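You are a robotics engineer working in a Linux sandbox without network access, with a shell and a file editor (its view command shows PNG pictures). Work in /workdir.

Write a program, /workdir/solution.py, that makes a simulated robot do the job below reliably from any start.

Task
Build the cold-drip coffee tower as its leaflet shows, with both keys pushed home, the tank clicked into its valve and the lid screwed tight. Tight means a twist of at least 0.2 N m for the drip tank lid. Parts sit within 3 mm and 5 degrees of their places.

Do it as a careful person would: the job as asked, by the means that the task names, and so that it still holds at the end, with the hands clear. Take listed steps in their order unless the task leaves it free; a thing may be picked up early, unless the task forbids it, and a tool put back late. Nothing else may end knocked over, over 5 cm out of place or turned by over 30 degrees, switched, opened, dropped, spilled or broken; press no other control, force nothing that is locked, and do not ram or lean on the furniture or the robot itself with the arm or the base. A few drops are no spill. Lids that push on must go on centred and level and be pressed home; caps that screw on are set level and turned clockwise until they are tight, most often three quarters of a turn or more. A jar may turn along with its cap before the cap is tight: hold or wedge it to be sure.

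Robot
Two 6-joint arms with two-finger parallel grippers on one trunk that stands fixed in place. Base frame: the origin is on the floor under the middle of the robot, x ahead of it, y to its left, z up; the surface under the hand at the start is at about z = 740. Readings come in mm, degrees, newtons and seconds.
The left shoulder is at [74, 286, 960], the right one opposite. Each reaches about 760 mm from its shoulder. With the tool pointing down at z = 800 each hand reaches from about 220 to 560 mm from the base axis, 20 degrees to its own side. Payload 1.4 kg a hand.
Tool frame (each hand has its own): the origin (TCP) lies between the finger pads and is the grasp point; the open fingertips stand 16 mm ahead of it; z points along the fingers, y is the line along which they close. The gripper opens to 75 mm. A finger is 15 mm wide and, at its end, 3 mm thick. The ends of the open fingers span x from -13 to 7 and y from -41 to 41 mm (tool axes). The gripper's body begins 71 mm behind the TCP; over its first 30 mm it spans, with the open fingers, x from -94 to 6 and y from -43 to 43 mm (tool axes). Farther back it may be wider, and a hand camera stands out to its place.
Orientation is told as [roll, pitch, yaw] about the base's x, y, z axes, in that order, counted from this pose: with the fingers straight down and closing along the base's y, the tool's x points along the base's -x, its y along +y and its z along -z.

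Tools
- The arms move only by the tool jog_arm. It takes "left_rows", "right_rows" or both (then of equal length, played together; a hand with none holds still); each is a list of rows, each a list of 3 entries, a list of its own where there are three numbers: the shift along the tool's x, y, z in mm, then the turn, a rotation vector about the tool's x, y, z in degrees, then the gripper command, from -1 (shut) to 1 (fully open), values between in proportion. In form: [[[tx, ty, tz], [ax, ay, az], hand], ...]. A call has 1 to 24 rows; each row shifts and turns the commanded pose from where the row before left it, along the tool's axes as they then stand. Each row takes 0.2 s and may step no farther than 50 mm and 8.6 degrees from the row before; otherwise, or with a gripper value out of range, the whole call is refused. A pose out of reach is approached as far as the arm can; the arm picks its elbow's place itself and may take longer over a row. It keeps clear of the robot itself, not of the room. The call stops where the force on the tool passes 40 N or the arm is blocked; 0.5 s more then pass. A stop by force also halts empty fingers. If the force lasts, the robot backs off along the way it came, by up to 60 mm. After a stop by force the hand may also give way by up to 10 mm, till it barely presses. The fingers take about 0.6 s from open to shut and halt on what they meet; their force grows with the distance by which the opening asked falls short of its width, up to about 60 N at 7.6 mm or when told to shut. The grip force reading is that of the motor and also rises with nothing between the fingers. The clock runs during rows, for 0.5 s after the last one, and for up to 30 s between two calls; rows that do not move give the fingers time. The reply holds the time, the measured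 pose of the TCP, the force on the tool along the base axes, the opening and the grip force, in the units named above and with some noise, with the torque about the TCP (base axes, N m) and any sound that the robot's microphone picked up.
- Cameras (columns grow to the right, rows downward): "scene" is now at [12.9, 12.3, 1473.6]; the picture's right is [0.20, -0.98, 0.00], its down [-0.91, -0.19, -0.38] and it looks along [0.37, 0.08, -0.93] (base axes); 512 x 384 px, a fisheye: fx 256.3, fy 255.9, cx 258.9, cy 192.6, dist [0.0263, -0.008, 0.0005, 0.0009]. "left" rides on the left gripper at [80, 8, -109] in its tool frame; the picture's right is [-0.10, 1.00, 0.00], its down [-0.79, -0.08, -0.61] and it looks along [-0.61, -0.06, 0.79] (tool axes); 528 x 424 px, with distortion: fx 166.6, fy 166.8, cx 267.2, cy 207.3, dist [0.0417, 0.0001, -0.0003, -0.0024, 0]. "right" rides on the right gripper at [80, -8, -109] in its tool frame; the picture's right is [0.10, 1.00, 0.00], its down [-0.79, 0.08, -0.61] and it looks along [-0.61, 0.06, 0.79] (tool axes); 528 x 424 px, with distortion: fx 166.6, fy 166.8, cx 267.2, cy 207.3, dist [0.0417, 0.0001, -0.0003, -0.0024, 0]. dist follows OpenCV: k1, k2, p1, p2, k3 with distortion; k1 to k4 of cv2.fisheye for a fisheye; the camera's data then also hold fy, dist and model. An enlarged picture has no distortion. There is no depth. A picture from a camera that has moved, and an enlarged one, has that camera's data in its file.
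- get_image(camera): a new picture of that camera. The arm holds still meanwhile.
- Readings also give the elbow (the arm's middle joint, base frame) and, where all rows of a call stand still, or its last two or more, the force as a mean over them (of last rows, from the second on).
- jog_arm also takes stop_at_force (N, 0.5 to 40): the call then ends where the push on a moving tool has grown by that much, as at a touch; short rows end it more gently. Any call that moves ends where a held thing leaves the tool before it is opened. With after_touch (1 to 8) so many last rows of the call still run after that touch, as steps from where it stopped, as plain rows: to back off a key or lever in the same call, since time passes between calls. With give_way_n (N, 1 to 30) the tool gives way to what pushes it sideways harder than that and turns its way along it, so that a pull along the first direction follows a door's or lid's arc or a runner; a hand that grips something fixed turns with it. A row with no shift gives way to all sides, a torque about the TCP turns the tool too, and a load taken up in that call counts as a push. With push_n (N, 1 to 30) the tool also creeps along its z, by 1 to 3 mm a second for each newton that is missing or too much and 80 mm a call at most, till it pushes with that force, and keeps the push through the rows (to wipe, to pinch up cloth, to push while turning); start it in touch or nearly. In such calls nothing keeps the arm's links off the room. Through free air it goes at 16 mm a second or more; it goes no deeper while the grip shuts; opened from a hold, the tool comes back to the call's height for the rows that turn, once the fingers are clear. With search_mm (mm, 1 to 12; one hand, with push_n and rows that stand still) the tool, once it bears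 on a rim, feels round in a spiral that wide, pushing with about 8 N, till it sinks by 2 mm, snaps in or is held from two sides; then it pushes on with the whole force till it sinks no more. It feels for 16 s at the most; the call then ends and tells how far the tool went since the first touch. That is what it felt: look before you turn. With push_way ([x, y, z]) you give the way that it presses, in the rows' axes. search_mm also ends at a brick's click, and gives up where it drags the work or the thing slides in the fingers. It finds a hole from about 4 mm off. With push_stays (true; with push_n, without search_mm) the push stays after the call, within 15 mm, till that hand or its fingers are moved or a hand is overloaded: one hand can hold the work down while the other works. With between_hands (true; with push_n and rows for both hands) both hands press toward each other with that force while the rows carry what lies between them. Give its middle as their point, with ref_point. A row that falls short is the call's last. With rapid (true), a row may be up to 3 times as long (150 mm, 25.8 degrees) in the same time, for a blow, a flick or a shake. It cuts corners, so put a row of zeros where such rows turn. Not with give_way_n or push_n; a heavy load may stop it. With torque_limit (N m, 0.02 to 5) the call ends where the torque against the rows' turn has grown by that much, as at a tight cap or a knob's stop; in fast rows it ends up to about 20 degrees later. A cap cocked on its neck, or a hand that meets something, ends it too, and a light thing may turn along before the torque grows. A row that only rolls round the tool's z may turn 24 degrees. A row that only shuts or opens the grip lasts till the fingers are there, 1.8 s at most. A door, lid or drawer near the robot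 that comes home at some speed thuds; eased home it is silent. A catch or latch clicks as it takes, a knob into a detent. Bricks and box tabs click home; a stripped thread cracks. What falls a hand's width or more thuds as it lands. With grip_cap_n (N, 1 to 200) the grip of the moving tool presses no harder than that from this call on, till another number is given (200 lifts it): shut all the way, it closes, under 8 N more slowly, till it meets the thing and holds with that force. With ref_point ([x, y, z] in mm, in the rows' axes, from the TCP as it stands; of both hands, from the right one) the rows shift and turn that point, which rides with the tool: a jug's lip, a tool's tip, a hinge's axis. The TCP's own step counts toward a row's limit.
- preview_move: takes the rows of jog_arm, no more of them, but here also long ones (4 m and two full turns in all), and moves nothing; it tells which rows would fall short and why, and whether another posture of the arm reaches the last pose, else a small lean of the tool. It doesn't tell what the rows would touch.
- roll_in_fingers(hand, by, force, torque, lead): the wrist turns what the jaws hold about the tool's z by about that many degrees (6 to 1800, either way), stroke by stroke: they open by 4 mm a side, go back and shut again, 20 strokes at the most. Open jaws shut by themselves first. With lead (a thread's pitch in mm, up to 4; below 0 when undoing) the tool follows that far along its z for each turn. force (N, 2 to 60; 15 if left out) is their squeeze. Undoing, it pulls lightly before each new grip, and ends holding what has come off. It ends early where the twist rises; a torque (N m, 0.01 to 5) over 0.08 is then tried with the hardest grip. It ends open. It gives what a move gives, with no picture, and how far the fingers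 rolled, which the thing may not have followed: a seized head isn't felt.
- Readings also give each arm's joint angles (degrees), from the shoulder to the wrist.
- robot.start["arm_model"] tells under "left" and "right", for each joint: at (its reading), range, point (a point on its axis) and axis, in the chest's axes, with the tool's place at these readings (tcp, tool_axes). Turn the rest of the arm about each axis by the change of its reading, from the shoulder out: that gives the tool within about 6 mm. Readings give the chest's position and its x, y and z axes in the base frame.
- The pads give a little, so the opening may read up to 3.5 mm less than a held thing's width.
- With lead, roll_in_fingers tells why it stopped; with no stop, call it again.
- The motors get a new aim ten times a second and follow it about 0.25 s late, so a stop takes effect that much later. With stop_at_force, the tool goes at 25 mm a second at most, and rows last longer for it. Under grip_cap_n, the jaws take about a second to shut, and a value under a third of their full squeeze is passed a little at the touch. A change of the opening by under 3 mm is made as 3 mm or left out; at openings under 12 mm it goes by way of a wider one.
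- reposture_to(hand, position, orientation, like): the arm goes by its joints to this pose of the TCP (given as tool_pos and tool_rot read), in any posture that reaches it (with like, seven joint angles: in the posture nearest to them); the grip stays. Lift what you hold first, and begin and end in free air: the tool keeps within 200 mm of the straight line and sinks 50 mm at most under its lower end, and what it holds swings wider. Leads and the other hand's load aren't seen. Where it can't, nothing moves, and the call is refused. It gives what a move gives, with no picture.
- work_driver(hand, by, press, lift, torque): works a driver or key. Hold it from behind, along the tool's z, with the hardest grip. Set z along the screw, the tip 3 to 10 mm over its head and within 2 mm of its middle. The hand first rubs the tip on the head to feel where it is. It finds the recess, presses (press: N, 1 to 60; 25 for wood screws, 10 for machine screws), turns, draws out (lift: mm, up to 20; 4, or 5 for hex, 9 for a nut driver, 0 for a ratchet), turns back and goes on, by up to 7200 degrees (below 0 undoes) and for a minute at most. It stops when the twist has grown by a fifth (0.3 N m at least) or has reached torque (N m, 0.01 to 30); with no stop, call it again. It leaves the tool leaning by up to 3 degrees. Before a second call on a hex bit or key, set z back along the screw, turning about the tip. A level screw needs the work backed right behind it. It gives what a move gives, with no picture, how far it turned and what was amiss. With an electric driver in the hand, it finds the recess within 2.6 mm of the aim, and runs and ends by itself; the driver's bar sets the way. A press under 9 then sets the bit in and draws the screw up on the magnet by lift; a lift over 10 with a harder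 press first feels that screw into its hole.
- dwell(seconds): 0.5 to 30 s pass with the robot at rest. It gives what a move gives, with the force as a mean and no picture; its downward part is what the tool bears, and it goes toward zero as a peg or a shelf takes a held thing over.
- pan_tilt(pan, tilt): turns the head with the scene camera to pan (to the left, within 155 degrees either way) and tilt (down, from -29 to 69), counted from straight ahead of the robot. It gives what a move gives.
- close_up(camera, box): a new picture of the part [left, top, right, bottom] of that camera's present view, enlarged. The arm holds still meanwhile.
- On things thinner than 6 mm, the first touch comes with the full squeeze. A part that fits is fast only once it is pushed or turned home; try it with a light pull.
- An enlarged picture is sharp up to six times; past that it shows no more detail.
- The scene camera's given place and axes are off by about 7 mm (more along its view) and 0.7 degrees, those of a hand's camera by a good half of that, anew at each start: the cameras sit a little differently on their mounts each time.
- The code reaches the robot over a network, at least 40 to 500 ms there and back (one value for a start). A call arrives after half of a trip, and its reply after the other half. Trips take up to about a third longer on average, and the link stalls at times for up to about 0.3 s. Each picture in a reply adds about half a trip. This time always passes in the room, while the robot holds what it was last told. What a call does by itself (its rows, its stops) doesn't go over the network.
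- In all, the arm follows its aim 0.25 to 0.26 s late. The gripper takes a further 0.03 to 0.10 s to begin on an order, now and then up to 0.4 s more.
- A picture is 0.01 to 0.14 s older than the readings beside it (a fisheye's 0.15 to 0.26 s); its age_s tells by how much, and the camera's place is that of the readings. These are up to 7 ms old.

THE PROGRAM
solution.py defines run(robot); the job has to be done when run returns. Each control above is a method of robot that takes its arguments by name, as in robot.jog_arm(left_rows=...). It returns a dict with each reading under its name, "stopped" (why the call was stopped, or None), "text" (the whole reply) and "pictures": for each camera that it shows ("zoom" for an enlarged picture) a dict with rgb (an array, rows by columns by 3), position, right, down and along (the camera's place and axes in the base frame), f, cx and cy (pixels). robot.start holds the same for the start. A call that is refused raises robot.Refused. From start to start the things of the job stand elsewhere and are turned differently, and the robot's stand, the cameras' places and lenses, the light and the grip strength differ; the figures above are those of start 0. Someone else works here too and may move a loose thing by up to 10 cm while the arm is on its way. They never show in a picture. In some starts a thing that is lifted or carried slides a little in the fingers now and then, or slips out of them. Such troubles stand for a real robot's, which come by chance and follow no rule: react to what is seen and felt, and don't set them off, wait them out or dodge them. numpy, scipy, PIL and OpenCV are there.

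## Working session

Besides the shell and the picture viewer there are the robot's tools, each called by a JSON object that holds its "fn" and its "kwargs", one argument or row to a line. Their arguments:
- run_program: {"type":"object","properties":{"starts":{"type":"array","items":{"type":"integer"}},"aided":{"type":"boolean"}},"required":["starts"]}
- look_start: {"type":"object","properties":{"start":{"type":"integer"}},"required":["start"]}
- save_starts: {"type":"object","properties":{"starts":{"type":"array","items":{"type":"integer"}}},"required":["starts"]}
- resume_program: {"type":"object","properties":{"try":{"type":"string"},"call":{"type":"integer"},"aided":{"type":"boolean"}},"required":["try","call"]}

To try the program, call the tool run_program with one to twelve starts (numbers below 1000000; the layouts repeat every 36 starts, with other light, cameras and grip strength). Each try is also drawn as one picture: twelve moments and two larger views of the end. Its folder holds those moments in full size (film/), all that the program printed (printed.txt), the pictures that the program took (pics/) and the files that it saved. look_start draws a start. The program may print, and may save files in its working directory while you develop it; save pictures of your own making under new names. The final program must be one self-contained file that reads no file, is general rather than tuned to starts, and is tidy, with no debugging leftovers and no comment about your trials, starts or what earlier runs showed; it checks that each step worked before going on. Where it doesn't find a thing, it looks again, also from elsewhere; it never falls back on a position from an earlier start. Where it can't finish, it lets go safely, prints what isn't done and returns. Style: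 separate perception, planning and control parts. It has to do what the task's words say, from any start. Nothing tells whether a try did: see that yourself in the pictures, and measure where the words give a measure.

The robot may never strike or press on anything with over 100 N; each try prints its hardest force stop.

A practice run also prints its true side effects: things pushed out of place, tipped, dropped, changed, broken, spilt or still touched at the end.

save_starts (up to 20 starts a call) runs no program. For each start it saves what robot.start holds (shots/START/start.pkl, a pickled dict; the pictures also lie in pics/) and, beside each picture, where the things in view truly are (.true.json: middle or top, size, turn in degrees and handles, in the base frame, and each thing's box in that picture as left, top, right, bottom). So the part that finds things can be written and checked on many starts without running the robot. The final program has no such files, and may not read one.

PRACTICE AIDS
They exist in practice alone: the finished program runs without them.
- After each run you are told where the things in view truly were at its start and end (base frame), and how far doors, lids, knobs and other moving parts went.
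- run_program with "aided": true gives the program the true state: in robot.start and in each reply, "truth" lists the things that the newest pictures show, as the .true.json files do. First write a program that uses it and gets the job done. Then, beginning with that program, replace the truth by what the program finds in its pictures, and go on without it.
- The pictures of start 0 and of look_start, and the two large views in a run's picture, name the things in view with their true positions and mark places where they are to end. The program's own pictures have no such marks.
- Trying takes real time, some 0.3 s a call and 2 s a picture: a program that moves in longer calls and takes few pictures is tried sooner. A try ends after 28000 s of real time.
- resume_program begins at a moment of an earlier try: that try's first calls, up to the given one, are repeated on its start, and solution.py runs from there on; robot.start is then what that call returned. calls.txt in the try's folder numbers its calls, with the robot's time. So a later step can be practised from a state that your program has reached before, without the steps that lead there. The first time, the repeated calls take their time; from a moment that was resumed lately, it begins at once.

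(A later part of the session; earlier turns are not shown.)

{"fn": "run_program", "kwargs": {
  "starts": [0,1,3,5],
  "aided": true
}}

```text
start 0: the program ran to its end; ended at 1233 s after 670 calls; force stops 0; side effects: none; picture: runs/024_start0/film.png
truly, at the start (base frame, mm): coffee tower base middle [423.0, 50.0, 752.0], turned -102.0 degrees; stepped upright middle [498.0, 222.0, 754.0], turned -84.0 degrees; tusk key middle [268.0, 73.0, 751.0], turned -132.0 degrees; stepped upright middle [489.0, 309.0, 754.0], turned -84.0 degrees; tusk key middle [299.0, -306.0, 751.0], turned -90.0 degrees; wide shelf middle [465.0, 399.0, 753.0], turned 6.0 degrees; narrow shelf middle [585.0, 41.0, 745.0], turned 103.0 degrees; coffee carafe middle [452.0, -119.0, 776.0], turned -176.0 degrees; carafe funnel middle [262.0, -143.0, 749.0], turned -26.0 degrees; grounds chamber middle [421.0, -281.0, 780.0], turned 135.0 degrees; mesh filter middle [589.0, -154.0, 777.0], turned -10.0 degrees; drip spreader middle [280.0, -29.0, 748.0], turned 138.0 degrees; drip valve middle [548.0, -466.0, 762.0], turned 79.0 degrees; drip tank middle [357.0, -170.0, 769.0], turned 179.0 degrees; drip tank lid middle [414.0, -379.0, 747.0], turned -89.0 degrees; draining block middle [540.0, -305.0, 749.0], turned -90.0 degrees
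truly, at the end (base frame, mm): coffee tower base middle [423.0, 50.0, 752.0], turned -102.0 degrees; stepped upright middle [410.0, -7.0, 883.0], turned 168.0 degrees; tusk key middle [268.0, 73.0, 751.0], turned -132.0 degrees; stepped upright middle [435.0, 107.0, 883.0], turned 168.0 degrees; tusk key middle [294.0, -8.0, 751.0], turned 92.0 degrees; wide shelf middle [422.0, 50.0, 872.0], turned -102.0 degrees; narrow shelf middle [423.0, 50.0, 992.0], turned 78.0 degrees; coffee carafe middle [422.0, 50.0, 792.0], turned -158.0 degrees; carafe funnel middle [421.0, 50.0, 829.0], turned -8.0 degrees; grounds chamber middle [422.0, 50.0, 897.0], turned 153.0 degrees; mesh filter middle [421.0, 51.0, 918.0], turned -7.0 degrees; drip spreader middle [422.0, 51.0, 938.0], turned 108.0 degrees; drip valve middle [548.0, -466.0, 762.0], turned 79.0 degrees; drip tank middle [357.0, -170.0, 769.0], turned 179.0 degrees; drip tank lid middle [414.0, -379.0, 747.0], turned -89.0 degrees; biscuit railing middle [285.0, -570.0, 764.0], turned -90.0 degrees
seating the key: the fingers missed the key
seating the key: the fingers missed the key
seating the key: the fingers missed the key
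seating the key: the fingers missed the key
Not done: seating the key; pushing the key home; seating the key; pushing the key home; seating the valve; screwing the lid on; seating the tank; clearing the hands.
end at step 12, t 1233 real 1850

start 1: the program ran to its end; ended at 308 s after 171 calls; force stops 0; side effects: none; picture: runs/024_start1/film.png
truly, at the start (base frame, mm): coffee tower base middle [383.0, 145.0, 752.0], turned 83.0 degrees; stepped upright middle [431.0, 324.0, 754.0], turned -86.0 degrees; tusk key middle [249.0, 312.0, 751.0], turned -136.0 degrees; stepped upright middle [425.0, 412.0, 754.0], turned -86.0 degrees; tusk key middle [283.0, 195.0, 751.0], turned -87.0 degrees; wide shelf middle [405.0, 502.0, 753.0], turned 4.0 degrees; narrow shelf middle [600.0, 56.0, 745.0], turned -87.0 degrees; coffee carafe middle [493.0, -109.0, 776.0], turned -85.0 degrees; carafe funnel middle [361.0, -54.0, 749.0], turned -95.0 degrees; grounds chamber middle [577.0, -151.0, 785.0], turned -82.0 degrees; mesh filter middle [421.0, -337.0, 777.0], turned 52.0 degrees; drip spreader middle [263.0, 21.0, 748.0], turned -101.0 degrees; drip valve middle [503.0, -363.0, 762.0], turned -35.0 degrees; drip tank middle [342.0, -185.0, 769.0], turned 78.0 degrees; drip tank lid middle [513.0, 8.0, 747.0], turned 31.0 degrees; biscuit railing middle [285.0, -470.0, 764.0], turned -90.0 degrees
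truly, at the end (base frame, mm): coffee tower base middle [383.0, 145.0, 752.0], turned 83.0 degrees; stepped upright middle [431.0, 324.0, 754.0], turned -86.0 degrees; tusk key middle [249.0, 312.0, 751.0], turned -136.0 degrees; stepped upright middle [425.0, 412.0, 754.0], turned -86.0 degrees; tusk key middle [283.0, 195.0, 751.0], turned -87.0 degrees; wide shelf middle [405.0, 502.0, 753.0], turned 4.0 degrees; narrow shelf middle [600.0, 56.0, 745.0], turned -87.0 degrees; coffee carafe middle [382.0, 144.0, 792.0], turned -61.0 degrees; carafe funnel middle [382.0, 143.0, 829.0], turned -71.0 degrees; grounds chamber middle [577.0, -151.0, 785.0], turned -82.0 degrees; mesh filter middle [421.0, -337.0, 777.0], turned 52.0 degrees; drip spreader middle [263.0, 21.0, 748.0], turned -101.0 degrees; drip valve middle [503.0, -363.0, 762.0], turned -35.0 degrees; drip tank middle [342.0, -185.0, 769.0], turned 78.0 degrees; drip tank lid middle [513.0, 8.0, 747.0], turned 31.0 degrees; biscuit railing middle [285.0, -570.0, 764.0], turned -90.0 degrees
fetching what the tower would shut in: the chamber is out of reach
fetching what the tower would shut in: the chamber is out of reach
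fetching what the tower would shut in: the chamber is out of reach
fetching what the tower would shut in: the chamber is out of reach
Not done: fetching what the tower would shut in; seating the upright; seating the upright; seating the wide shelf; seating the chamber; seating the filter; seating the spreader; seating the narrow shelf; seating the key; pushing the key home; seating the key; pushing the key home; seating the valve; screwing the lid on; seating the tank; clearing the hands.
end at step 4, t 280 real 483

start 3: the program ran to its end; ended at 1976 s after 1052 calls; force stops 0; side effects: none; picture: runs/024_start3/film.png
truly, at the start (base frame, mm): coffee tower base middle [509.0, 34.0, 752.0], turned -109.0 degrees; stepped upright middle [523.0, 229.0, 754.0], turned -90.0 degrees; tusk key middle [352.0, 53.0, 751.0], turned 92.0 degrees; stepped upright middle [523.0, 317.0, 754.0], turned -90.0 degrees; tusk key middle [312.0, -175.0, 751.0], turned -46.0 degrees; wide shelf middle [509.0, 409.0, 753.0], turned 0.0 degrees; narrow shelf middle [521.0, -138.0, 745.0], turned 6.0 degrees; coffee carafe middle [720.0, 25.0, 776.0], turned 106.0 degrees; carafe funnel middle [304.0, -63.0, 749.0], turned -117.0 degrees; grounds chamber middle [645.0, -220.0, 780.0], turned 86.0 degrees; mesh filter middle [483.0, -218.0, 777.0], turned -153.0 degrees; drip spreader middle [402.0, -231.0, 748.0], turned -107.0 degrees; drip valve middle [631.0, -337.0, 762.0], turned -12.0 degrees; drip tank middle [465.0, -415.0, 769.0], turned 59.0 degrees; drip tank lid middle [320.0, -348.0, 747.0], turned 113.0 degrees; draining block middle [590.0, -305.0, 749.0], turned -90.0 degrees
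truly, at the end (base frame, mm): coffee tower base middle [509.0, -15.0, 752.0], turned -104.0 degrees; stepped upright middle [523.0, 42.0, 883.0], turned 166.0 degrees; tusk key middle [524.0, 50.0, 1008.0], turned 76.0 degrees; stepped upright middle [496.0, -71.0, 883.0], turned 166.0 degrees; tusk key middle [495.0, -73.0, 1008.0], turned -102.0 degrees; wide shelf middle [509.0, -15.0, 872.0], turned -104.0 degrees; narrow shelf middle [509.0, -14.0, 992.0], turned 76.0 degrees; coffee carafe middle [509.0, -15.0, 792.0], turned 120.0 degrees; carafe funnel middle [509.0, -15.0, 829.0], turned -71.0 degrees; grounds chamber middle [508.0, -14.0, 897.0], turned 64.0 degrees; mesh filter middle [508.0, -14.0, 918.0], turned -136.0 degrees; drip spreader middle [507.0, -13.0, 938.0], turned -56.0 degrees; drip valve middle [301.0, -69.0, 769.0], turned 2.0 degrees; drip tank middle [300.0, -13.0, 769.0], turned -179.0 degrees; drip tank lid middle [300.0, 33.0, 769.0], turned -179.0 degrees; biscuit railing middle [335.0, -570.0, 764.0], turned -90.0 degrees
seating the tank: the tank does not click into the valve
seating the tank: the tank does not go in
seating the tank: the tank does not click into the valve
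seating the tank: the tank does not go in
Not done: seating the tank; clearing the hands.
end at step 18, t 1976 real 3556

start 5: the program ran to its end; ended at 1226 s after 755 calls; force stops 0; side effects: ct key1 is still touched; picture: runs/024_start5/film.png
truly, at the start (base frame, mm): coffee tower base middle [430.0, -17.0, 752.0], turned 4.0 degrees; stepped upright middle [395.0, 123.0, 754.0], turned -95.0 degrees; tusk key middle [378.0, -296.0, 751.0], turned 99.0 degrees; stepped upright middle [403.0, 211.0, 754.0], turned -95.0 degrees; tusk key middle [283.0, -48.0, 751.0], turned 172.0 degrees; wide shelf middle [398.0, 304.0, 753.0], turned -5.0 degrees; narrow shelf middle [667.0, -25.0, 745.0], turned -129.0 degrees; coffee carafe middle [276.0, -177.0, 776.0], turned -120.0 degrees; carafe funnel middle [531.0, -180.0, 749.0], turned -91.0 degrees; grounds chamber middle [466.0, -545.0, 780.0], turned 137.0 degrees; mesh filter middle [417.0, -363.0, 777.0], turned 98.0 degrees; drip spreader middle [342.0, -393.0, 748.0], turned -95.0 degrees; drip valve middle [335.0, -539.0, 762.0], turned -139.0 degrees; drip tank middle [410.0, -176.0, 769.0], turned -167.0 degrees; drip tank lid middle [460.0, -272.0, 747.0], turned 179.0 degrees; draining block middle [540.0, -405.0, 749.0], turned -90.0 degrees
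truly, at the end (base frame, mm): coffee tower base middle [430.0, -17.0, 752.0], turned 4.0 degrees; stepped upright middle [488.0, -13.0, 883.0], turned -86.0 degrees; tusk key middle [373.0, -21.0, 1008.0], turned -176.0 degrees; stepped upright middle [372.0, -21.0, 883.0], turned -86.0 degrees; tusk key middle [165.0, -543.0, 977.0], turned -61.0 degrees; wide shelf middle [430.0, -17.0, 872.0], turned 4.0 degrees; narrow shelf middle [430.0, -17.0, 992.0], turned -176.0 degrees; coffee carafe middle [429.0, -17.0, 792.0], turned -101.0 degrees; grounds chamber middle [430.0, -16.0, 897.0], turned -97.0 degrees; mesh filter middle [430.0, -16.0, 918.0], turned -171.0 degrees; drip spreader middle [430.0, -16.0, 938.0], turned 12.0 degrees; drip valve middle [335.0, -539.0, 762.0], turned -139.0 degrees; drip tank middle [410.0, -176.0, 769.0], turned -167.0 degrees; drip tank lid middle [460.0, -272.0, 747.0], turned 179.0 degrees; biscuit railing middle [285.0, -670.0, 764.0], turned -90.0 degrees; tree trunk biscuit middle [360.0, -715.0, 783.0], turned -90.0 degrees
seating the spreader: the spreader could not be got hold of rightly
seating the key: the key could not be got hold of rightly
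seating the key: there is no room to set the key down
seating the key: there is no room to set the key down
seating the key: there is no room to set the key down
clearing up: there is no room to set the key down
Not done: seating the key; pushing the key home; seating the valve; screwing the lid on; seating the tank; clearing the hands.
end at step 14, t 1220 real 1904
```

```bash
cd /workdir; grep -v "travel\|    fit" runs/024_start3/log.txt | cut -c1-260 | sed -n '/===== 8 /,/===== 16 /p' | grep -v "truth gaps\|CHECKPOINT" | head -230
```

```text
[309] ===== 8 seating the chamber
[317]  check_base -> True (1.2s) 
[317]  strayed [View,View] -> [] (0.0s) 
[317] all_in_place -> True (3.5s) 
[317]  pick -> Hold(right t70 w52@[ 0.  0. 72.] c0.2 o72) (1.0s) 
[320]   sight right chamber -> True (0.9s) 
[322]    settle right P[ 653.1 -222.9  812.2] [ 0.  0. 10.] -> 0.84 (1.1s) 
[323]   close_in right chamber Grasp [-0.9 -0.2  0.3] -> None (6.8s) openings 75.0 50.2
[325]   check_grip right -> 0.72 (1.1s) 
[325]  pick chamber Hold(right t70 w52@[ 0.  0. 72.] c0.2 o72) -> None (22.6s) openings 75.0 50.2
[325] fetch chamber Purpose -> Hold(right t71 w51@[-1.6  0.5 69.8] c2.5 o63) (23.6s) openings 75.0 50.2
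[329]  check_grip right -> 0.68 (1.3s) 
[330]   watch_with left [[P[517.4  32.  928. ],Shape],[P[529.6  67.4 928. ],Shape],[P[505.2  -3.5 928.1],Shape],[P[  89.8 -282.6  954.8],Shape]] -> True (9.2s) off 40.3 aside [ 0.8 -1.4 -0. ] turn [-1.8 -0.3  0.4] lead [ 0.2  0.8 -0.7  0.1  0.7 -0.1] F [-1.7  
[330]  call_helper -> None (9.2s) off 40.3 aside [ 0.8 -1.4 -0. ] turn [-1.8 -0.3  0.4] lead [ 0.2  0.8 -0.7  0.1  0.7 -0.1] F [-1.7  1.3 -1.6]
[333]  gauge 20 -> [0.73,0.80] (4.3s) off 40.5 aside [-0.1 -2.7 -0. ] turn [-1.3 -0.3  0.7] lead [ 0.2  0.8 -0.7  0.1  0.7 -0.1] F [-1.7  1.3 -1.6]
[333] present -> None (39.7s) off 40.5 aside [-0.1 -2.7 -0. ] turn [-1.3 -0.3  0.7] lead [ 0.2  0.8 -0.7  0.1  0.7 -0.1] F [-1.7  1.3 -1.6]
[337]   gauge 20 -> [0.66,0.80] (4.2s) off 28.1 aside [ 0.1 -0.9 -0. ] turn [ 0.6 -0.5  0.1] lead [-0.   0.7 -0.5  0.3  0.   0.2] F [-1.9  1.1 -0.7]
[339]   settle right P[516.8  32.4 950.8] [66.2 -0.5 24. ] 0.70 [ 0.  0. -1.] -> 0.60 (4.5s) 
[339]  hover 20 -> None (13.6s) off 21.2 aside [-0.1  0.  -0. ] turn [ 0.6 -0.2 -0.1] lead [ 0.1  0.   0.4 -0.9  0.3 -0.5] F [-4.8  1.3 -0.9]
[340]   advance 14.50 2.00 -> True (3.3s) off 14.0 aside [ 2.7 -1.7 -0. ] turn [1.  0.6 0.4] lead [ 0.3  0.8  0.1  0.8 -0.  -0.1] F [ 1.2 -0.3 -0.4]
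[340]  work_in 14.50 2.00 -> True (3.3s) off 14.0 aside [ 2.7 -1.7 -0. ] turn [1.  0.6 0.4] lead [ 0.3  0.8  0.1  0.8 -0.  -0.1] F [ 1.2 -0.3 -0.4]
[340] enter 20 -> None (17.0s) off 14.0 aside [ 2.7 -1.7 -0. ] turn [1.  0.6 0.4] lead [ 0.3  0.8  0.1  0.8 -0.  -0.1] F [ 1.2 -0.3 -0.4]
[343]  advance -3 3.00 -> False (8.1s) off 0.1 aside [ 0.5 -0.7 -0. ] turn [ 0.4 -0.1 -0. ] lead [-0.   1.4  1.2  0.8 -1.2 -0.7] F [ 3.3 -0.6  4.1]
[343] go_home -> None (13.3s) off 0.1 aside [ 0.5 -0.7 -0. ] turn [ 0.4 -0.1 -0. ] lead [-0.   1.4  1.2  0.8 -1.2 -0.7] F [ 3.3 -0.6  4.1]
[346]  let_go right 63.40 [-0.9  0.3  0.3] base -> None (5.0s) openings 75.0 63.2
[346] release -> None (9.2s) off 0.0 aside [0. 0. 0.] turn [0. 0. 0.] lead [ 0.2 -0.5 -0.2  0.2  0.2  0.1] F [-0.4 -0.7 -0.2]
[349]   inspect [right,left] chamber [wide shelf] [516.7  31.5 865.4] 65 -> 0.75 (3.8s) 
[349]  inspect -> 0.75 (3.8s) off 1.0 aside [ 1.   0.2 -0. ] turn [-0.2  0.  -0.2] lead [ 0.2 -0.5 -0.2  0.2  0.2  0.1] F [-0.4 -0.7 -0.2]
[349]  sits -> True (0.0s) off 1.0 aside [ 1.   0.2 -0. ] turn [-0.2  0.  -0.2] lead [ 0.2 -0.5 -0.2  0.2  0.2  0.1] F [-0.4 -0.7 -0.2]
[349]  sits -> True (0.0s) off 1.0 aside [ 1.   0.2 -0. ] turn [-0.2  0.  -0.2] lead [ 0.2 -0.5 -0.2  0.2  0.2  0.1] F [-0.4 -0.7 -0.2]
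[349] verify -> None (3.8s) off 0.0 aside [0. 0. 0.] turn [0. 0. 0.] lead [ 0.2 -0.5 -0.2  0.2  0.2  0.1] F [-0.4 -0.7 -0.2]
[349] DONE 8 seating the chamber: call 349 (+40) t 701 real 1129
[349] ===== 9 seating the filter
[355]  check_base -> True (1.3s) 
[355]  strayed [View,View] -> [] (0.0s) 
[355] all_in_place -> True (3.6s) 
[355]  pick -> Hold(left t70 w8@[ 0.  0. 68.] c0.1 o28) (0.5s) 
[358]   sight left filter -> True (1.1s) 
[361]    settle left P[ 489.9 -221.9  807.9] [ 0.  0. 10.] -> 0.29 (2.0s) 
[362]   close_in left filter Grasp [-0.7  0.7  0.3] -> None (7.7s) openings 6.6 75.0
[364]   check_grip left -> 0.89 (1.1s) 
[364]  pick filter Hold(left t70 w8@[ 0.  0. 68.] c0.1 o28) -> None (24.2s) openings 6.6 75.0
[364] fetch filter Purpose -> Hold(left t70 w8@[-1.5 -0.1 66.4] c2.4 o20) (24.7s) openings 6.6 75.0
[367]  check_grip left -> 0.84 (1.2s) 
[369]   watch_with right [[P[514.9  32.8 946.4],Shape],[P[535.9  63.9 945.6],Shape],[P[493.9   1.7 947.2],Shape],[P[ 93.9 290.4 955.8],Shape]] -> True (11.6s) off 74.8 aside [ 2.3  1.7 -0. ] turn [ 0.7 -0.7 -0.3] lead [-0.3 -0.7  0.5 -0.1 -0.2  0.3] F [ 0.1 -1
[369]  call_helper -> None (11.6s) off 74.8 aside [ 2.3  1.7 -0. ] turn [ 0.7 -0.7 -0.3] lead [-0.3 -0.7  0.5 -0.1 -0.2  0.3] F [ 0.1 -1.3 -0.5]
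[372]  gauge 57 -> [0.89,0.63] (4.3s) off 75.3 aside [ 0.5  0.2 -0. ] turn [-0.1 -0.7  0.1] lead [-0.3 -0.7  0.5 -0.1 -0.2  0.3] F [ 0.1 -1.3 -0.5]
[372] present -> None (31.9s) off 75.3 aside [ 0.5  0.2 -0. ] turn [-0.1 -0.7  0.1] lead [-0.3 -0.7  0.5 -0.1 -0.2  0.3] F [ 0.1 -1.3 -0.5]
[376]   gauge 57 -> [0.91,0.66] (4.1s) off 63.6 aside [ 1.5 -1.5 -0. ] turn [-0.1 -0.2 -0.1] lead [-0.3  0.4  0.1 -0.3 -0.2  0.4] F [-0.7 -0.2  0. ]
[378]   settle left P[ 517.9   31.2 1006.5] [62.6  1.1 21.3] 0.70 [ 0.  0. -1.] -> 0.69 (3.8s) 
[378]  hover 57 -> None (12.1s) off 59.8 aside [ 0.5  0.4 -0. ] turn [-0.  -0.1 -0.1] lead [-0.3  0.1  0.   0.3 -0.   0.4] F [-0.6 -0.4  0.6]
[379]   advance 51.50 2.00 -> True (3.4s) off 43.5 aside [-0.7 -8.  -0. ] turn [ 2.4 -0.5 -0. ] lead [-0.2  0.3 -0.   1.1  0.  -0.1] F [ 0.2 -1.5  1. ]
[379]  work_in 51.50 2.00 -> True (3.4s) off 43.5 aside [-0.7 -8.  -0. ] turn [ 2.4 -0.5 -0. ] lead [-0.2  0.3 -0.   1.1  0.  -0.1] F [ 0.2 -1.5  1. ]
[379] enter 57 -> None (15.5s) off 43.5 aside [-0.7 -8.  -0. ] turn [ 2.4 -0.5 -0. ] lead [-0.2  0.3 -0.   1.1  0.  -0.1] F [ 0.2 -1.5  1. ]
[380] go_home -> None (9.0s) off 5.2 aside [ 0.3 -1.1 -0. ] turn [ 0.3 -0.1 -0.1] lead [-0.1  0.3  0.3 -0.7  0.   0.1] F [ 0.1  0.3 -0.4]
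[383]  let_go left 19.80 [-0.8  0.5  0.3] base -> None (5.3s) openings 19.6 75.0
[383] release -> None (7.4s) off 0.0 aside [0. 0. 0.] turn [0. 0. 0.] lead [-0.2 -0.6  0.1  0.7  0.1 -0.3] F [-0.1 -1.3 -0.6]
[386]   inspect [left,right] filter [upright,upright,chamber] [516.7  31.5 888.4] 65 -> 0.72 (3.5s) 
[386]  inspect -> 0.72 (3.5s) off 1.6 aside [-0.  -0.9 -0. ] turn [-0.8 -0.4 -0. ] lead [-0.2 -0.6  0.1  0.7  0.1 -0.3] F [-0.1 -1.3 -0.6]
[386]  sits -> True (0.0s) off 1.6 aside [-0.  -0.9 -0. ] turn [-0.8 -0.4 -0. ] lead [-0.2 -0.6  0.1  0.7  0.1 -0.3] F [-0.1 -1.3 -0.6]
[386]  sits -> True (0.0s) off 1.6 aside [-0.  -0.9 -0. ] turn [-0.8 -0.4 -0. ] lead [-0.2 -0.6  0.1  0.7  0.1 -0.3] F [-0.1 -1.3 -0.6]
[386] verify -> None (3.5s) off 0.0 aside [0. 0. 0.] turn [0. 0. 0.] lead [-0.2 -0.6  0.1  0.7  0.1 -0.3] F [-0.1 -1.3 -0.6]
[386] DONE 9 seating the filter: call 386 (+37) t 775 real 1240
[386] ===== 10 seating the spreader
[393]  check_base -> True (1.4s) 
[393]  strayed [View,View] -> [] (0.0s) 
[393] all_in_place -> True (3.6s) 
[393]  pick -> Hold(left t54 w56@[-7.3  0.  17.8] c1.4 o75) (0.9s) 
[397]   sight left spreader -> True (1.2s) 
[400]    settle left P[ 403.7 -227.4  757.7] [ 0.  0. 10.] -> 1.01 (2.1s) 
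[401]   close_in left spreader Grasp [-0.4  0.7  0.6] -> None (9.0s) openings 53.8 75.0
[403]   check_grip left -> 0.79 (1.2s) 
[403]  pick spreader Hold(left t54 w56@[-7.3  0.  17.8] c1.4 o75) -> None (28.7s) openings 53.8 75.0
[403] fetch spreader Purpose -> Hold(left t54 w55@[-5.2 -0.1 18.6] c3.7 o59) (29.6s) openings 53.8 75.0
[406]  check_grip left -> 0.74 (1.4s) 
[408]   watch_with right [[P[512.1  33.  948.6],Shape],[P[524.4  68.4 948.5],Shape],[P[499.7  -2.5 948.6],Shape],[P[ 93.  289.1 955.8],Shape]] -> True (12.8s) off 44.3 aside [ 4.3 -2.9 -0. ] turn [ 0.2  0.3 -0.7] lead [-0.2  0.2 -0.2 -0.3  0.6 -0.1] F [ 0.6  1
[408]  call_helper -> None (12.8s) off 44.3 aside [ 4.3 -2.9 -0. ] turn [ 0.2  0.3 -0.7] lead [-0.2  0.2 -0.2 -0.3  0.6 -0.1] F [ 0.6  1.4 -0.6]
[411]  gauge 24 -> [0.84,0.71] (4.7s) off 44.7 aside [ 3.3 -0.9 -0. ] turn [-0.   0.1 -1.1] lead [-0.2  0.2 -0.2 -0.3  0.6 -0.1] F [ 0.6  1.4 -0.6]
[411] present -> None (33.9s) off 44.7 aside [ 3.3 -0.9 -0. ] turn [-0.   0.1 -1.1] lead [-0.2  0.2 -0.2 -0.3  0.6 -0.1] F [ 0.6  1.4 -0.6]
[415]   gauge 24 -> [0.80,0.73] (4.4s) off 31.0 aside [ 2.4 -0.4 -0. ] turn [-0.1  0.2 -0.6] lead [-0.1  0.3  0.4 -0.4  0.4  0.3] F [0.3 0.7 0.2]
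[418]   settle left P[511.7  33.1 975.5] [11.6  0.1 14.9] 0.70 [ 0.  0. -1.] -> 0.41 (6.2s) 
[418]  hover 24 -> None (15.5s) off 26.2 aside [-0.  -0.3 -0. ] turn [ 0.3  0.2 -0.3] lead [-0.1  0.3  0.1 -0.3  0.5  0.1] F [ 0.   2.7 -1.1]
[419]   advance 18.50 2.00 -> True (3.4s) off 13.6 aside [-1.8 -6.7 -0. ] turn [ 2.3 -0.4 -0.2] lead [0.1 0.3 0.4 0.3 0.3 0. ] F [-0.2 -1.1  2.4]
[419]  work_in 18.50 2.00 -> True (3.4s) off 13.6 aside [-1.8 -6.7 -0. ] turn [ 2.3 -0.4 -0.2] lead [0.1 0.3 0.4 0.3 0.3 0. ] F [-0.2 -1.1  2.4]
[419] enter 24 -> None (18.9s) off 13.6 aside [-1.8 -6.7 -0. ] turn [ 2.3 -0.4 -0.2] lead [0.1 0.3 0.4 0.3 0.3 0. ] F [-0.2 -1.1  2.4]
[420] go_home -> None (4.5s) off 5.6 aside [ 0.6  0.7 -0. ] turn [-0.2  0.3 -0.2] lead [0.1 0.3 0.2 0.  0.5 0. ] F [0.4 0.8 1.1]
[423]  let_go left 59.00 [-0.8  0.3  0.6] base -> None (4.2s) openings 58.8 75.0
[423] release -> None (6.4s) off 0.0 aside [0. 0. 0.] turn [0. 0. 0.] lead [-0.2 -0.3 -0.2  0.7  0.1  0.4] F [-1.1 -1.3  0.6]
[426]   inspect [left,right] spreader [upright,upright,filter,chamber] [516.7  31.5 938.4] 65 -> 0.82 (3.3s) 
[426]  inspect -> 0.82 (3.3s) off -0.2 aside [0.7 0.5 0. ] turn [-0.2 -0.2 -0. ] lead [-0.2 -0.3 -0.2  0.7  0.1  0.4] F [-1.1 -1.3  0.6]
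[426]  sits -> True (0.0s) off -0.2 aside [0.7 0.5 0. ] turn [-0.2 -0.2 -0. ] lead [-0.2 -0.3 -0.2  0.7  0.1  0.4] F [-1.1 -1.3  0.6]
[426]  sits -> True (0.0s) off -0.2 aside [0.7 0.5 0. ] turn [-0.2 -0.2 -0. ] lead [-0.2 -0.3 -0.2  0.7  0.1  0.4] F [-1.1 -1.3  0.6]
[426] verify -> None (3.3s) off 0.0 aside [0. 0. 0.] turn [0. 0. 0.] lead [-0.2 -0.3 -0.2  0.7  0.1  0.4] F [-1.1 -1.3  0.6]
[426] DONE 10 seating the spreader: call 426 (+40) t 851 real 1358
[426] ===== 11 seating the narrow shelf
[433]  check_base -> True (1.1s) 
[433]  strayed [View,View] -> [] (0.0s) 
[433] all_in_place -> True (3.2s) 
[433]  pick -> Hold(right t42 w44@[-28.5   0.   16.9] c2.0 o64) (0.0s) 
[436]   sight right narrow shelf -> True (1.3s) 
[438]    settle right P[ 500.5 -143.1  756.9] [ 0.  0. 10.] -> 0.73 (0.9s) 
[439]   close_in right narrow shelf Grasp [-0.7 -0.1  0.7] -> None (6.2s) openings 74.8 42.8
[441]   check_grip right -> 0.94 (1.4s) 
[441]  pick narrow shelf Hold(right t42 w44@[-28.5   0.   16.9] c2.0 o64) -> None (20.6s) openings 74.8 42.8
[441]  handover [[0.00,right,Grasp]] -> [[0.00,right,Grasp],[ 18.2  35.1 114.3   6.9  23.1   4. ],Grasp] (0.2s) 
[444]   check_grip right -> 0.89 (1.4s) 
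[451]    settle left P[374.4 -14.  846.5] [ 0.  0. 10.] -> 0.46 (1.3s) 
[452]   close_in left narrow shelf Grasp [-0.4  0.3  0.9] -> None (9.8s) openings 9.6 42.8
[455]   check_grip left -> 0.90 (1.3s) 
[457]  hand_over narrow shelf right [ 18.2  35.1 114.3   6.9  23.1   4. ] Grasp -> None (64.1s) openings 9.6 74.8
[457] fetch narrow shelf Purpose -> Hold(left t91 w11@[0.3 9.2 4.6] c2.0 o23) (84.9s) openings 9.6 74.8
[460]  check_grip left -> 0.89 (1.5s) 
[462]   watch_with right [[P[507.2  35.1 992.3],Shape],[P[507.7  34.9 954.8],Shape],[P[ 506.7   35.2 1029.8],Shape],[P[ 93.8 290.3 955.8],Shape]] -> True (20.0s) off 56.2 aside [ 2.8 -0.9 -0. ] turn [-0.2  0.1  0.1] lead [-0.   0.4 -0.2  0.   0.5 -0.1] F [-0.2
[462]  call_helper -> None (20.0s) off 56.2 aside [ 2.8 -0.9 -0. ] turn [-0.2  0.1  0.1] lead [-0.   0.4 -0.2  0.   0.5 -0.1] F [-0.2  0.3  1.1]
[465]  gauge 34 -> [0.92,0.79] (4.9s) off 57.5 aside [ 3.  -3.9 -0. ] turn [-0.7  0.3  0.2] lead [-0.   0.4 -0.2  0.   0.5 -0.1] F [-0.2  0.3  1.1]
[465] present -> None (47.3s) off 57.5 aside [ 3.  -3.9 -0. ] turn [-0.7  0.3  0.2] lead [-0.   0.4 -0.2  0.   0.5 -0.1] F [-0.2  0.3  1.1]
[469]   gauge 34 -> [0.95,0.82] (5.2s) off 39.3 aside [ 1.7 -0.5 -0. ] turn [-0.4 -0.1 -0. ] lead [-0.3  0.1 -0.   0.3 -0.3 -0.1] F [-0.3  0.1  0.6]
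[470]   settle left P[ 507.9   35.7 1029.3] [1.1 4.7 9.7] 0.70 [ 0.  0. -1.] -> 0.11 (2.8s) 
[470]  hover 34 -> None (13.4s) off 37.1 aside [-0.1  0.1 -0. ] turn [-0.2 -0.2  0. ] lead [-0.2 -0.   0.   0.4 -0.1  0.1] F [ 0.3 -0.1 -1.2]
[471]   advance 28.50 2.00 -> True (3.6s) off 17.0 aside [ 0.2 -0.7 -0. ] turn [ 3.  -0.9  0. ] lead [-0.1  0.   0.3  0.7 -0.  -0.2] F [0.3 0.2 0.7]
[471]  work_in 28.50 2.00 -> True (3.6s) off 17.0 aside [ 0.2 -0.7 -0. ] turn [ 3.  -0.9  0. ] lead [-0.1  0.   0.3  0.7 -0.  -0.2] F [0.3 0.2 0.7]
[471] enter 34 -> None (17.0s) off 17.0 aside [ 0.2 -0.7 -0. ] turn [ 3.  -0.9  0. ] lead [-0.1  0.   0.3  0.7 -0.  -0.2] F [0.3 0.2 0.7]
[474]  advance -3 3.00 -> False (8.9s) off -1.8 aside [ 0.4 -0.2  0. ] turn [ 0.1 -0.1 -0.1] lead [-0.1  1.6  0.9  3.7  0.  -0.7] F [ 0.3 -0.3  3. ]
[474] go_home -> None (15.0s) off -1.8 aside [ 0.4 -0.2  0. ] turn [ 0.1 -0.1 -0.1] lead [-0.1  1.6  0.9  3.7  0.  -0.7] F [ 0.3 -0.3  3. ]
[477]  let_go left 22.80 [-0.9  0.3 -0. ] base -> None (5.3s) openings 22.4 74.8
[477] release -> None (9.2s) off 0.0 aside [0. 0. 0.] turn [0. 0. 0.] lead [ 0.1 -0.2  0.1 -0.4  0.4  0. ] F [ 0.3 -2.5 -0.9]
[480]   inspect [left,right] narrow shelf [upright,upright] [516.7  31.5 995.7] 110 -> 0.92 (3.9s) 
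[480]  inspect -> 0.92 (3.9s) off -0.0 aside [ 0.6 -0.3  0. ] turn [ 0.  -0.1 -0.1] lead [ 0.1 -0.2  0.1 -0.4  0.4  0. ] F [ 0.3 -2.5 -0.9]
[480]  sits -> True (0.0s) off -0.0 aside [ 0.6 -0.3  0. ] turn [ 0.  -0.1 -0.1] lead [ 0.1 -0.2  0.1 -0.4  0.4  0. ] F [ 0.3 -2.5 -0.9]
[480]  sits -> True (0.0s) off -0.0 aside [ 0.6 -0.3  0. ] turn [ 0.  -0.1 -0.1] lead [ 0.1 -0.2  0.1 -0.4  0.4  0. ] F [ 0.3 -2.5 -0.9]
[480] verify -> None (3.9s) off 0.0 aside [0. 0. 0.] turn [0. 0. 0.] lead [ 0.1 -0.2  0.1 -0.4  0.4  0. ] F [ 0.3 -2.5 -0.9]
[480] DONE 11 seating the narrow shelf: call 480 (+54) t 960 real 1553
[480] ===== 12 seating the key
[487]  check_base -> True (1.3s) 
[487]  strayed [View,View] -> [] (0.0s) 
[487] all_in_place -> True (3.5s) 
[487]  pick -> Hold(left t30 w14@[14.  -1.6 26.9] c0.2 o34) (0.1s) 
[490]   sight left key -> True (0.9s) 
[491]    settle left P[361.9  65.8 766.7] [ 0.  0. 10.] -> 0.98 (0.0s) 
[492]   close_in left key Grasp [-0.5 -0.   0.9] -> None (5.3s) openings 12.8 74.8
[494]   check_grip left -> 0.61 (1.1s) 
[494]  pick key Hold(left t30 w14@[14.  -1.6 26.9] c0.2 o34) -> None (17.2s) openings 12.8 74.8
[494]  stopover [[0.00,left,Grasp]] -> [[0.00,left,Grasp],Hold(left t28 w14@[14.2  4.6 31.8] c0.0 o34)] (0.3s) 
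[496]   check_grip left -> 0.67 (1.2s) 
[501]   let_go left 34.00 [-0.3  0.3  0.9] -> None (3.7s) openings 33.8 74.8
[501]  set_down key Hold(left t28 w14@[14.2  4.6 31.8] c0.0 o34) -> None (18.2s) openings 33.8 74.8
[501]  pick -> Hold(left t30 w14@[14.  -1.6 26.9] c0.0 o34) (0.0s) 
[503]   sight left key -> True (0.9s) 
[507]    settle left P[348.8  19.2 766.6] [ 0.  0. 10.] -> 1.11 (2.3s) 
[508]   close_in left key Grasp [-0.4  0.4  0.9] -> None (6.9s) openings 13.0 74.8
[510]   check_grip left -> 0.64 (1.2s) 
[510]  pick key Hold(left t30 w14@[14.  -1.6 26.9] c0.0 o34) -> None (13.3s) openings 13.0 74.8
[510] fetch key Purpose -> Hold(left t33 w14@[13.7  1.9 28. ] c3.7 o18) (49.2s) openings 13.0 74.8
[513]  check_grip left -> 0.67 (1.2s) 
[515]   watch_with right [] -> True (10.3s) off 45.1 aside [-0.   0.5 -1.2] turn [-6.7 -0.  -0.9] lead [-0.  -0.2  0.8 -0.7  0.5  0.4] F [ 0.3 -0.5  0.9]
[515]  call_helper -> None (10.3s) off 45.1 aside [-0.   0.5 -1.2] turn [-6.7 -0.  -0.9] lead [-0.  -0.2  0.8 -0.7  0.5  0.4] F [ 0.3 -0.5  0.9]
[518]  gauge 28 -> [0.52,0.74] (3.7s) off 46.3 aside [-0.  -3.  -4.6] turn [-6.   0.6 -1.1] lead [-0.  -0.2  0.8 -0.7  0.5  0.4] F [ 0.3 -0.5  0.9]
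[518] present -> None (30.2s) off 46.3 aside [-0.  -3.  -4.6] turn [-6.   0.6 -1.1] lead [-0.  -0.2  0.8 -0.7  0.5  0.4] F [ 0.3 -0.5  0.9]
[522]   gauge 28 -> [0.60,0.76] (4.1s) off 33.0 aside [-0.  -2.4 -6.6] turn [ 2.2 -0.8 -1.7] lead [ 0.1  0.8 -0.3  0.4  0.3  0.3] F [ 1.3  6.8 -2.6]
[529]   settle left P[ 551.5  127.9 1022.8] [ 12.6 -35.3  16.4] 0.70 [-0.3 -0.9  0. ] -> 3.02 (11.9s) 
[529]  hover 28 -> None (19.9s) off 30.6 aside [-0. -0. -3.] turn [ 1.9 -0.  -0.4] lead [ 0.1  0.7 -0.6  0.5  0.4  0.4] F [ 0.7 -0.5  0.7]
[532]   advance 12 1.00 -> True (10.1s) off 8.9 aside [-0.  -0.8 -1.3] turn [ 0.1  0.9 -0.8] lead [-0.1 -0.3  0.8 -0.6 -0.1  0.3] F [ 0.5  8.6 -4.6]
[532]  work_in 12 1.00 -> True (10.1s) off 8.9 aside [-0.  -0.8 -1.3] turn [ 0.1  0.9 -0.8] lead [-0.1 -0.3  0.8 -0.6 -0.1  0.3] F [ 0.5  8.6 -4.6]
[532] enter 28 -> None (30.0s) off 8.9 aside [-0.  -0.8 -1.3] turn [ 0.1  0.9 -0.8] lead [-0.1 -0.3  0.8 -0.6 -0.1  0.3] F [ 0.5  8.6 -4.6]
[533] go_home -> None (3.3s) off 9.5 aside [-0.  -0.7 -1.2] turn [ 0.1  0.2 -0.4] lead [ 0.1 -0.2  0.6 -0.5  0.6  0.4] F [ 0.4  1.8 -1.3]
[536]  let_go left 18.20 [-0.5  0.2  0.8] base -> None (5.0s) openings 18.0 74.8
[536] release -> None (6.7s) off 0.0 aside [0. 0. 0.] turn [0. 0. 0.] lead [-0.1 -0.6  0.1  0.  -0.   0.1] F [0.6 1.1 0. ]
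[539]   inspect [left,right] key [upright,upright,narrow shelf] [ 531.1   73.  1002.5] 65 -> 0.68 (3.6s) 
[539]  inspect -> 0.68 (3.6s) off 9.2 aside [-0.   0.7  1.1] turn [-1.3 -0.1  1.7] lead [-0.1 -0.6  0.1  0.  -0.   0.1] F [0.6 1.1 0. ]
[539] verify -> None (3.6s) off 9.2 aside [-0.   0.7  1.1] turn [-1.3 -0.1  1.7] lead [-0.1 -0.6  0.1  0.  -0.   0.1] F [0.6 1.1 0. ]
[539] DONE 12 seating the key: call 539 (+59) t 1069 real 1698
[539] ===== 13 pushing the key home
[544]  inspect [left] key [upright,upright,narrow shelf] [535.4  85.3 998.5] 60 -> 0.67 (2.6s) 
[549]  settle left P[ 539.6   94.4 1027.1] [ 0.  0. 10.] -> 0.79 (3.7s) 
[552] squeezed 24.6
[552] squeeze_home Seat -> None (35.9s) openings 53.6 74.8
[552] DONE 13 pushing the key home: call 552 (+13) t 1099 real 1735
[552] ===== 14 seating the key
[557]  check_base -> True (1.3s) 
[557]  strayed [View,View] -> [] (0.0s) 
[557] all_in_place -> True (3.5s) 
[557]  pick -> Hold(right t42 w14@[14.  -0.8 26.1] c1.3 o34) (0.1s) 
[560]   sight right key -> True (0.9s) 
[562]    settle right P[ 327.9 -186.   766. ] [ 0.  0. 10.] -> 1.00 (0.7s) 
[563]   close_in right key Grasp [-0.5 -0.5  0.7] -> None (5.0s) openings 74.8 13.2
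[565]   check_grip right -> 0.57 (1.2s) 
[565]  pick key Hold(right t42 w14@[14.  -0.8 26.1] c1.3 o34) -> None (17.0s) openings 74.8 13.2
[565] fetch key Purpose -> Hold(right t45 w14@[14.5 -6.7 26.1] c4.3 o18) (17.1s) openings 74.8 13.2
[568]  check_grip right -> 0.76 (1.2s) 
[569]   watch_with left [[P[ 486.4  -33.9 1025.3],Shape],[P[ 498.4    1.6 1026.4],Shape],[P[ 474.3  -69.4 1024.2],Shape],[P[  92.4 -285.2  954.9],Shape]] -> True (8.4s) off 50.3 aside [ 0.   3.1 -1.5] turn [-2.7  0.6 -0.2] lead [ 0.3  0.2  0.3 -0.4  0.4 -0.2] 
[569]  call_helper -> None (8.4s) off 50.3 aside [ 0.   3.1 -1.5] turn [-2.7  0.6 -0.2] lead [ 0.3  0.2  0.3 -0.4  0.4 -0.2] F [-1.7  0.8 -0.9]
[572]  gauge 28 -> [0.58,0.81] (4.3s) off 50.9 aside [ 0.  -1.9 -3.1] turn [-2.5  1.3  0.1] lead [ 0.3  0.2  0.3 -0.4  0.4 -0.2] F [-1.7  0.8 -0.9]
[572] present -> None (24.9s) off 50.9 aside [ 0.  -1.9 -3.1] turn [-2.5  1.3  0.1] lead [ 0.3  0.2  0.3 -0.4  0.4 -0.2] F [-1.7  0.8 -0.9]
[576]   gauge 28 -> [0.63,0.78] (4.6s) off 34.0 aside [ 0.  -0.1 -3.4] turn [-0.5 -1.   0.1] lead [ 0.1  0.5 -0.2  0.1 -0.4 -0. ] F [-1.4  1.3 -0.9]
[579]   settle right P[ 479.3  -64.2 1024.2] [12.4 35.  19.3] 0.70 [0.3 0.9 0. ] -> 0.62 (3.6s) 
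[579]  hover 28 -> None (12.3s) off 30.8 aside [0.  0.3 0.5] turn [ 0.1 -0.3  0.1] lead [ 0.2  0.6 -0.3  0.2  0.1 -0.2] F [-2.7  0.8 -0.4]
[584]   advance 12 1.00 -> False (18.6s) off 16.3 aside [ 0.   1.5 -4.9] turn [-0.1 -0.4 -0.1] lead [ 0.5  0.5  0.  -1.3 -0.4  0.5] F [-3.1  0.6 -0.7]
[585]   stir 1.50 1.00 -> None (14.3s) off 12.6 aside [ 0.   0.6 -0.2] turn [ 0.1 -0.4 -0.2] lead [ 0.1 -0.5  0.7 -1.3 -0.5 -0.1] F [ 0.9 -0.4 -1.8]
[586]   advance 12 1.00 -> True (4.3s) off 10.3 aside [ 0.   1.1 -0.3] turn [ 0.3 -0.4 -0.2] lead [ 0.3 -0.2  0.4 -1.3 -0.3  0.1] F [-1.9  0.6 -2.7]
[586]  work_in 12 1.00 -> True (37.2s) off 10.3 aside [ 0.   1.1 -0.3] turn [ 0.3 -0.4 -0.2] lead [ 0.3 -0.2  0.4 -1.3 -0.3  0.1] F [-1.9  0.6 -2.7]
[586] enter 28 -> None (49.5s) off 10.3 aside [ 0.   1.1 -0.3] turn [ 0.3 -0.4 -0.2] lead [ 0.3 -0.2  0.4 -1.3 -0.3  0.1] F [-1.9  0.6 -2.7]
[587] go_home -> None (4.2s) off 12.3 aside [ 0.   0.7 -0.1] turn [ 0.4  0.4 -0.2] lead [ 0.3 -0.4  0.9 -1.   0.3 -0.2] F [-0.2 -0.2 -0.1]
[590]  let_go right 18.40 [-0.7  0.2  0.7] base -> None (4.8s) openings 74.8 18.0
[590] release -> None (8.0s) off 0.0 aside [0. 0. 0.] turn [0. 0. 0.] lead [ 0.4  0.1  0.4 -0.2  0.3  0.1] F [-1.4  0.  -0.6]
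[593]   inspect [right,left] key [upright,upright,narrow shelf] [ 502.3  -10.1 1002.5] 65 -> 0.65 (3.5s) 
[593]  inspect -> 0.65 (3.5s) off 12.5 aside [0.  0.3 0.3] turn [-2.6 -1.8 -0.1] lead [ 0.4  0.1  0.4 -0.2  0.3  0.1] F [-1.4  0.  -0.6]
[593] verify -> None (3.5s) off 12.5 aside [0.  0.3 0.3] turn [-2.6 -1.8 -0.1] lead [ 0.4  0.1  0.4 -0.2  0.3  0.1] F [-1.4  0.  -0.6]
[593] DONE 14 seating the key: call 593 (+41) t 1168 real 1851
[593] ===== 15 pushing the key home
[598]  inspect [left] key [upright,upright,narrow shelf] [498.  -22.4 998.5] 60 -> 0.65 (2.5s) 
[600]  settle left P[ 489.9  -30.2 1023.8] [ 0.  0. 10.] -> 0.69 (0.8s) 
[603] squeezed 25.0
[603] squeeze_home Seat -> None (40.8s) openings 54.0 75.0
[603] DONE 15 pushing the key home: call 603 (+10) t 1200 real 1893
[603] ===== 16 seating the valve
```

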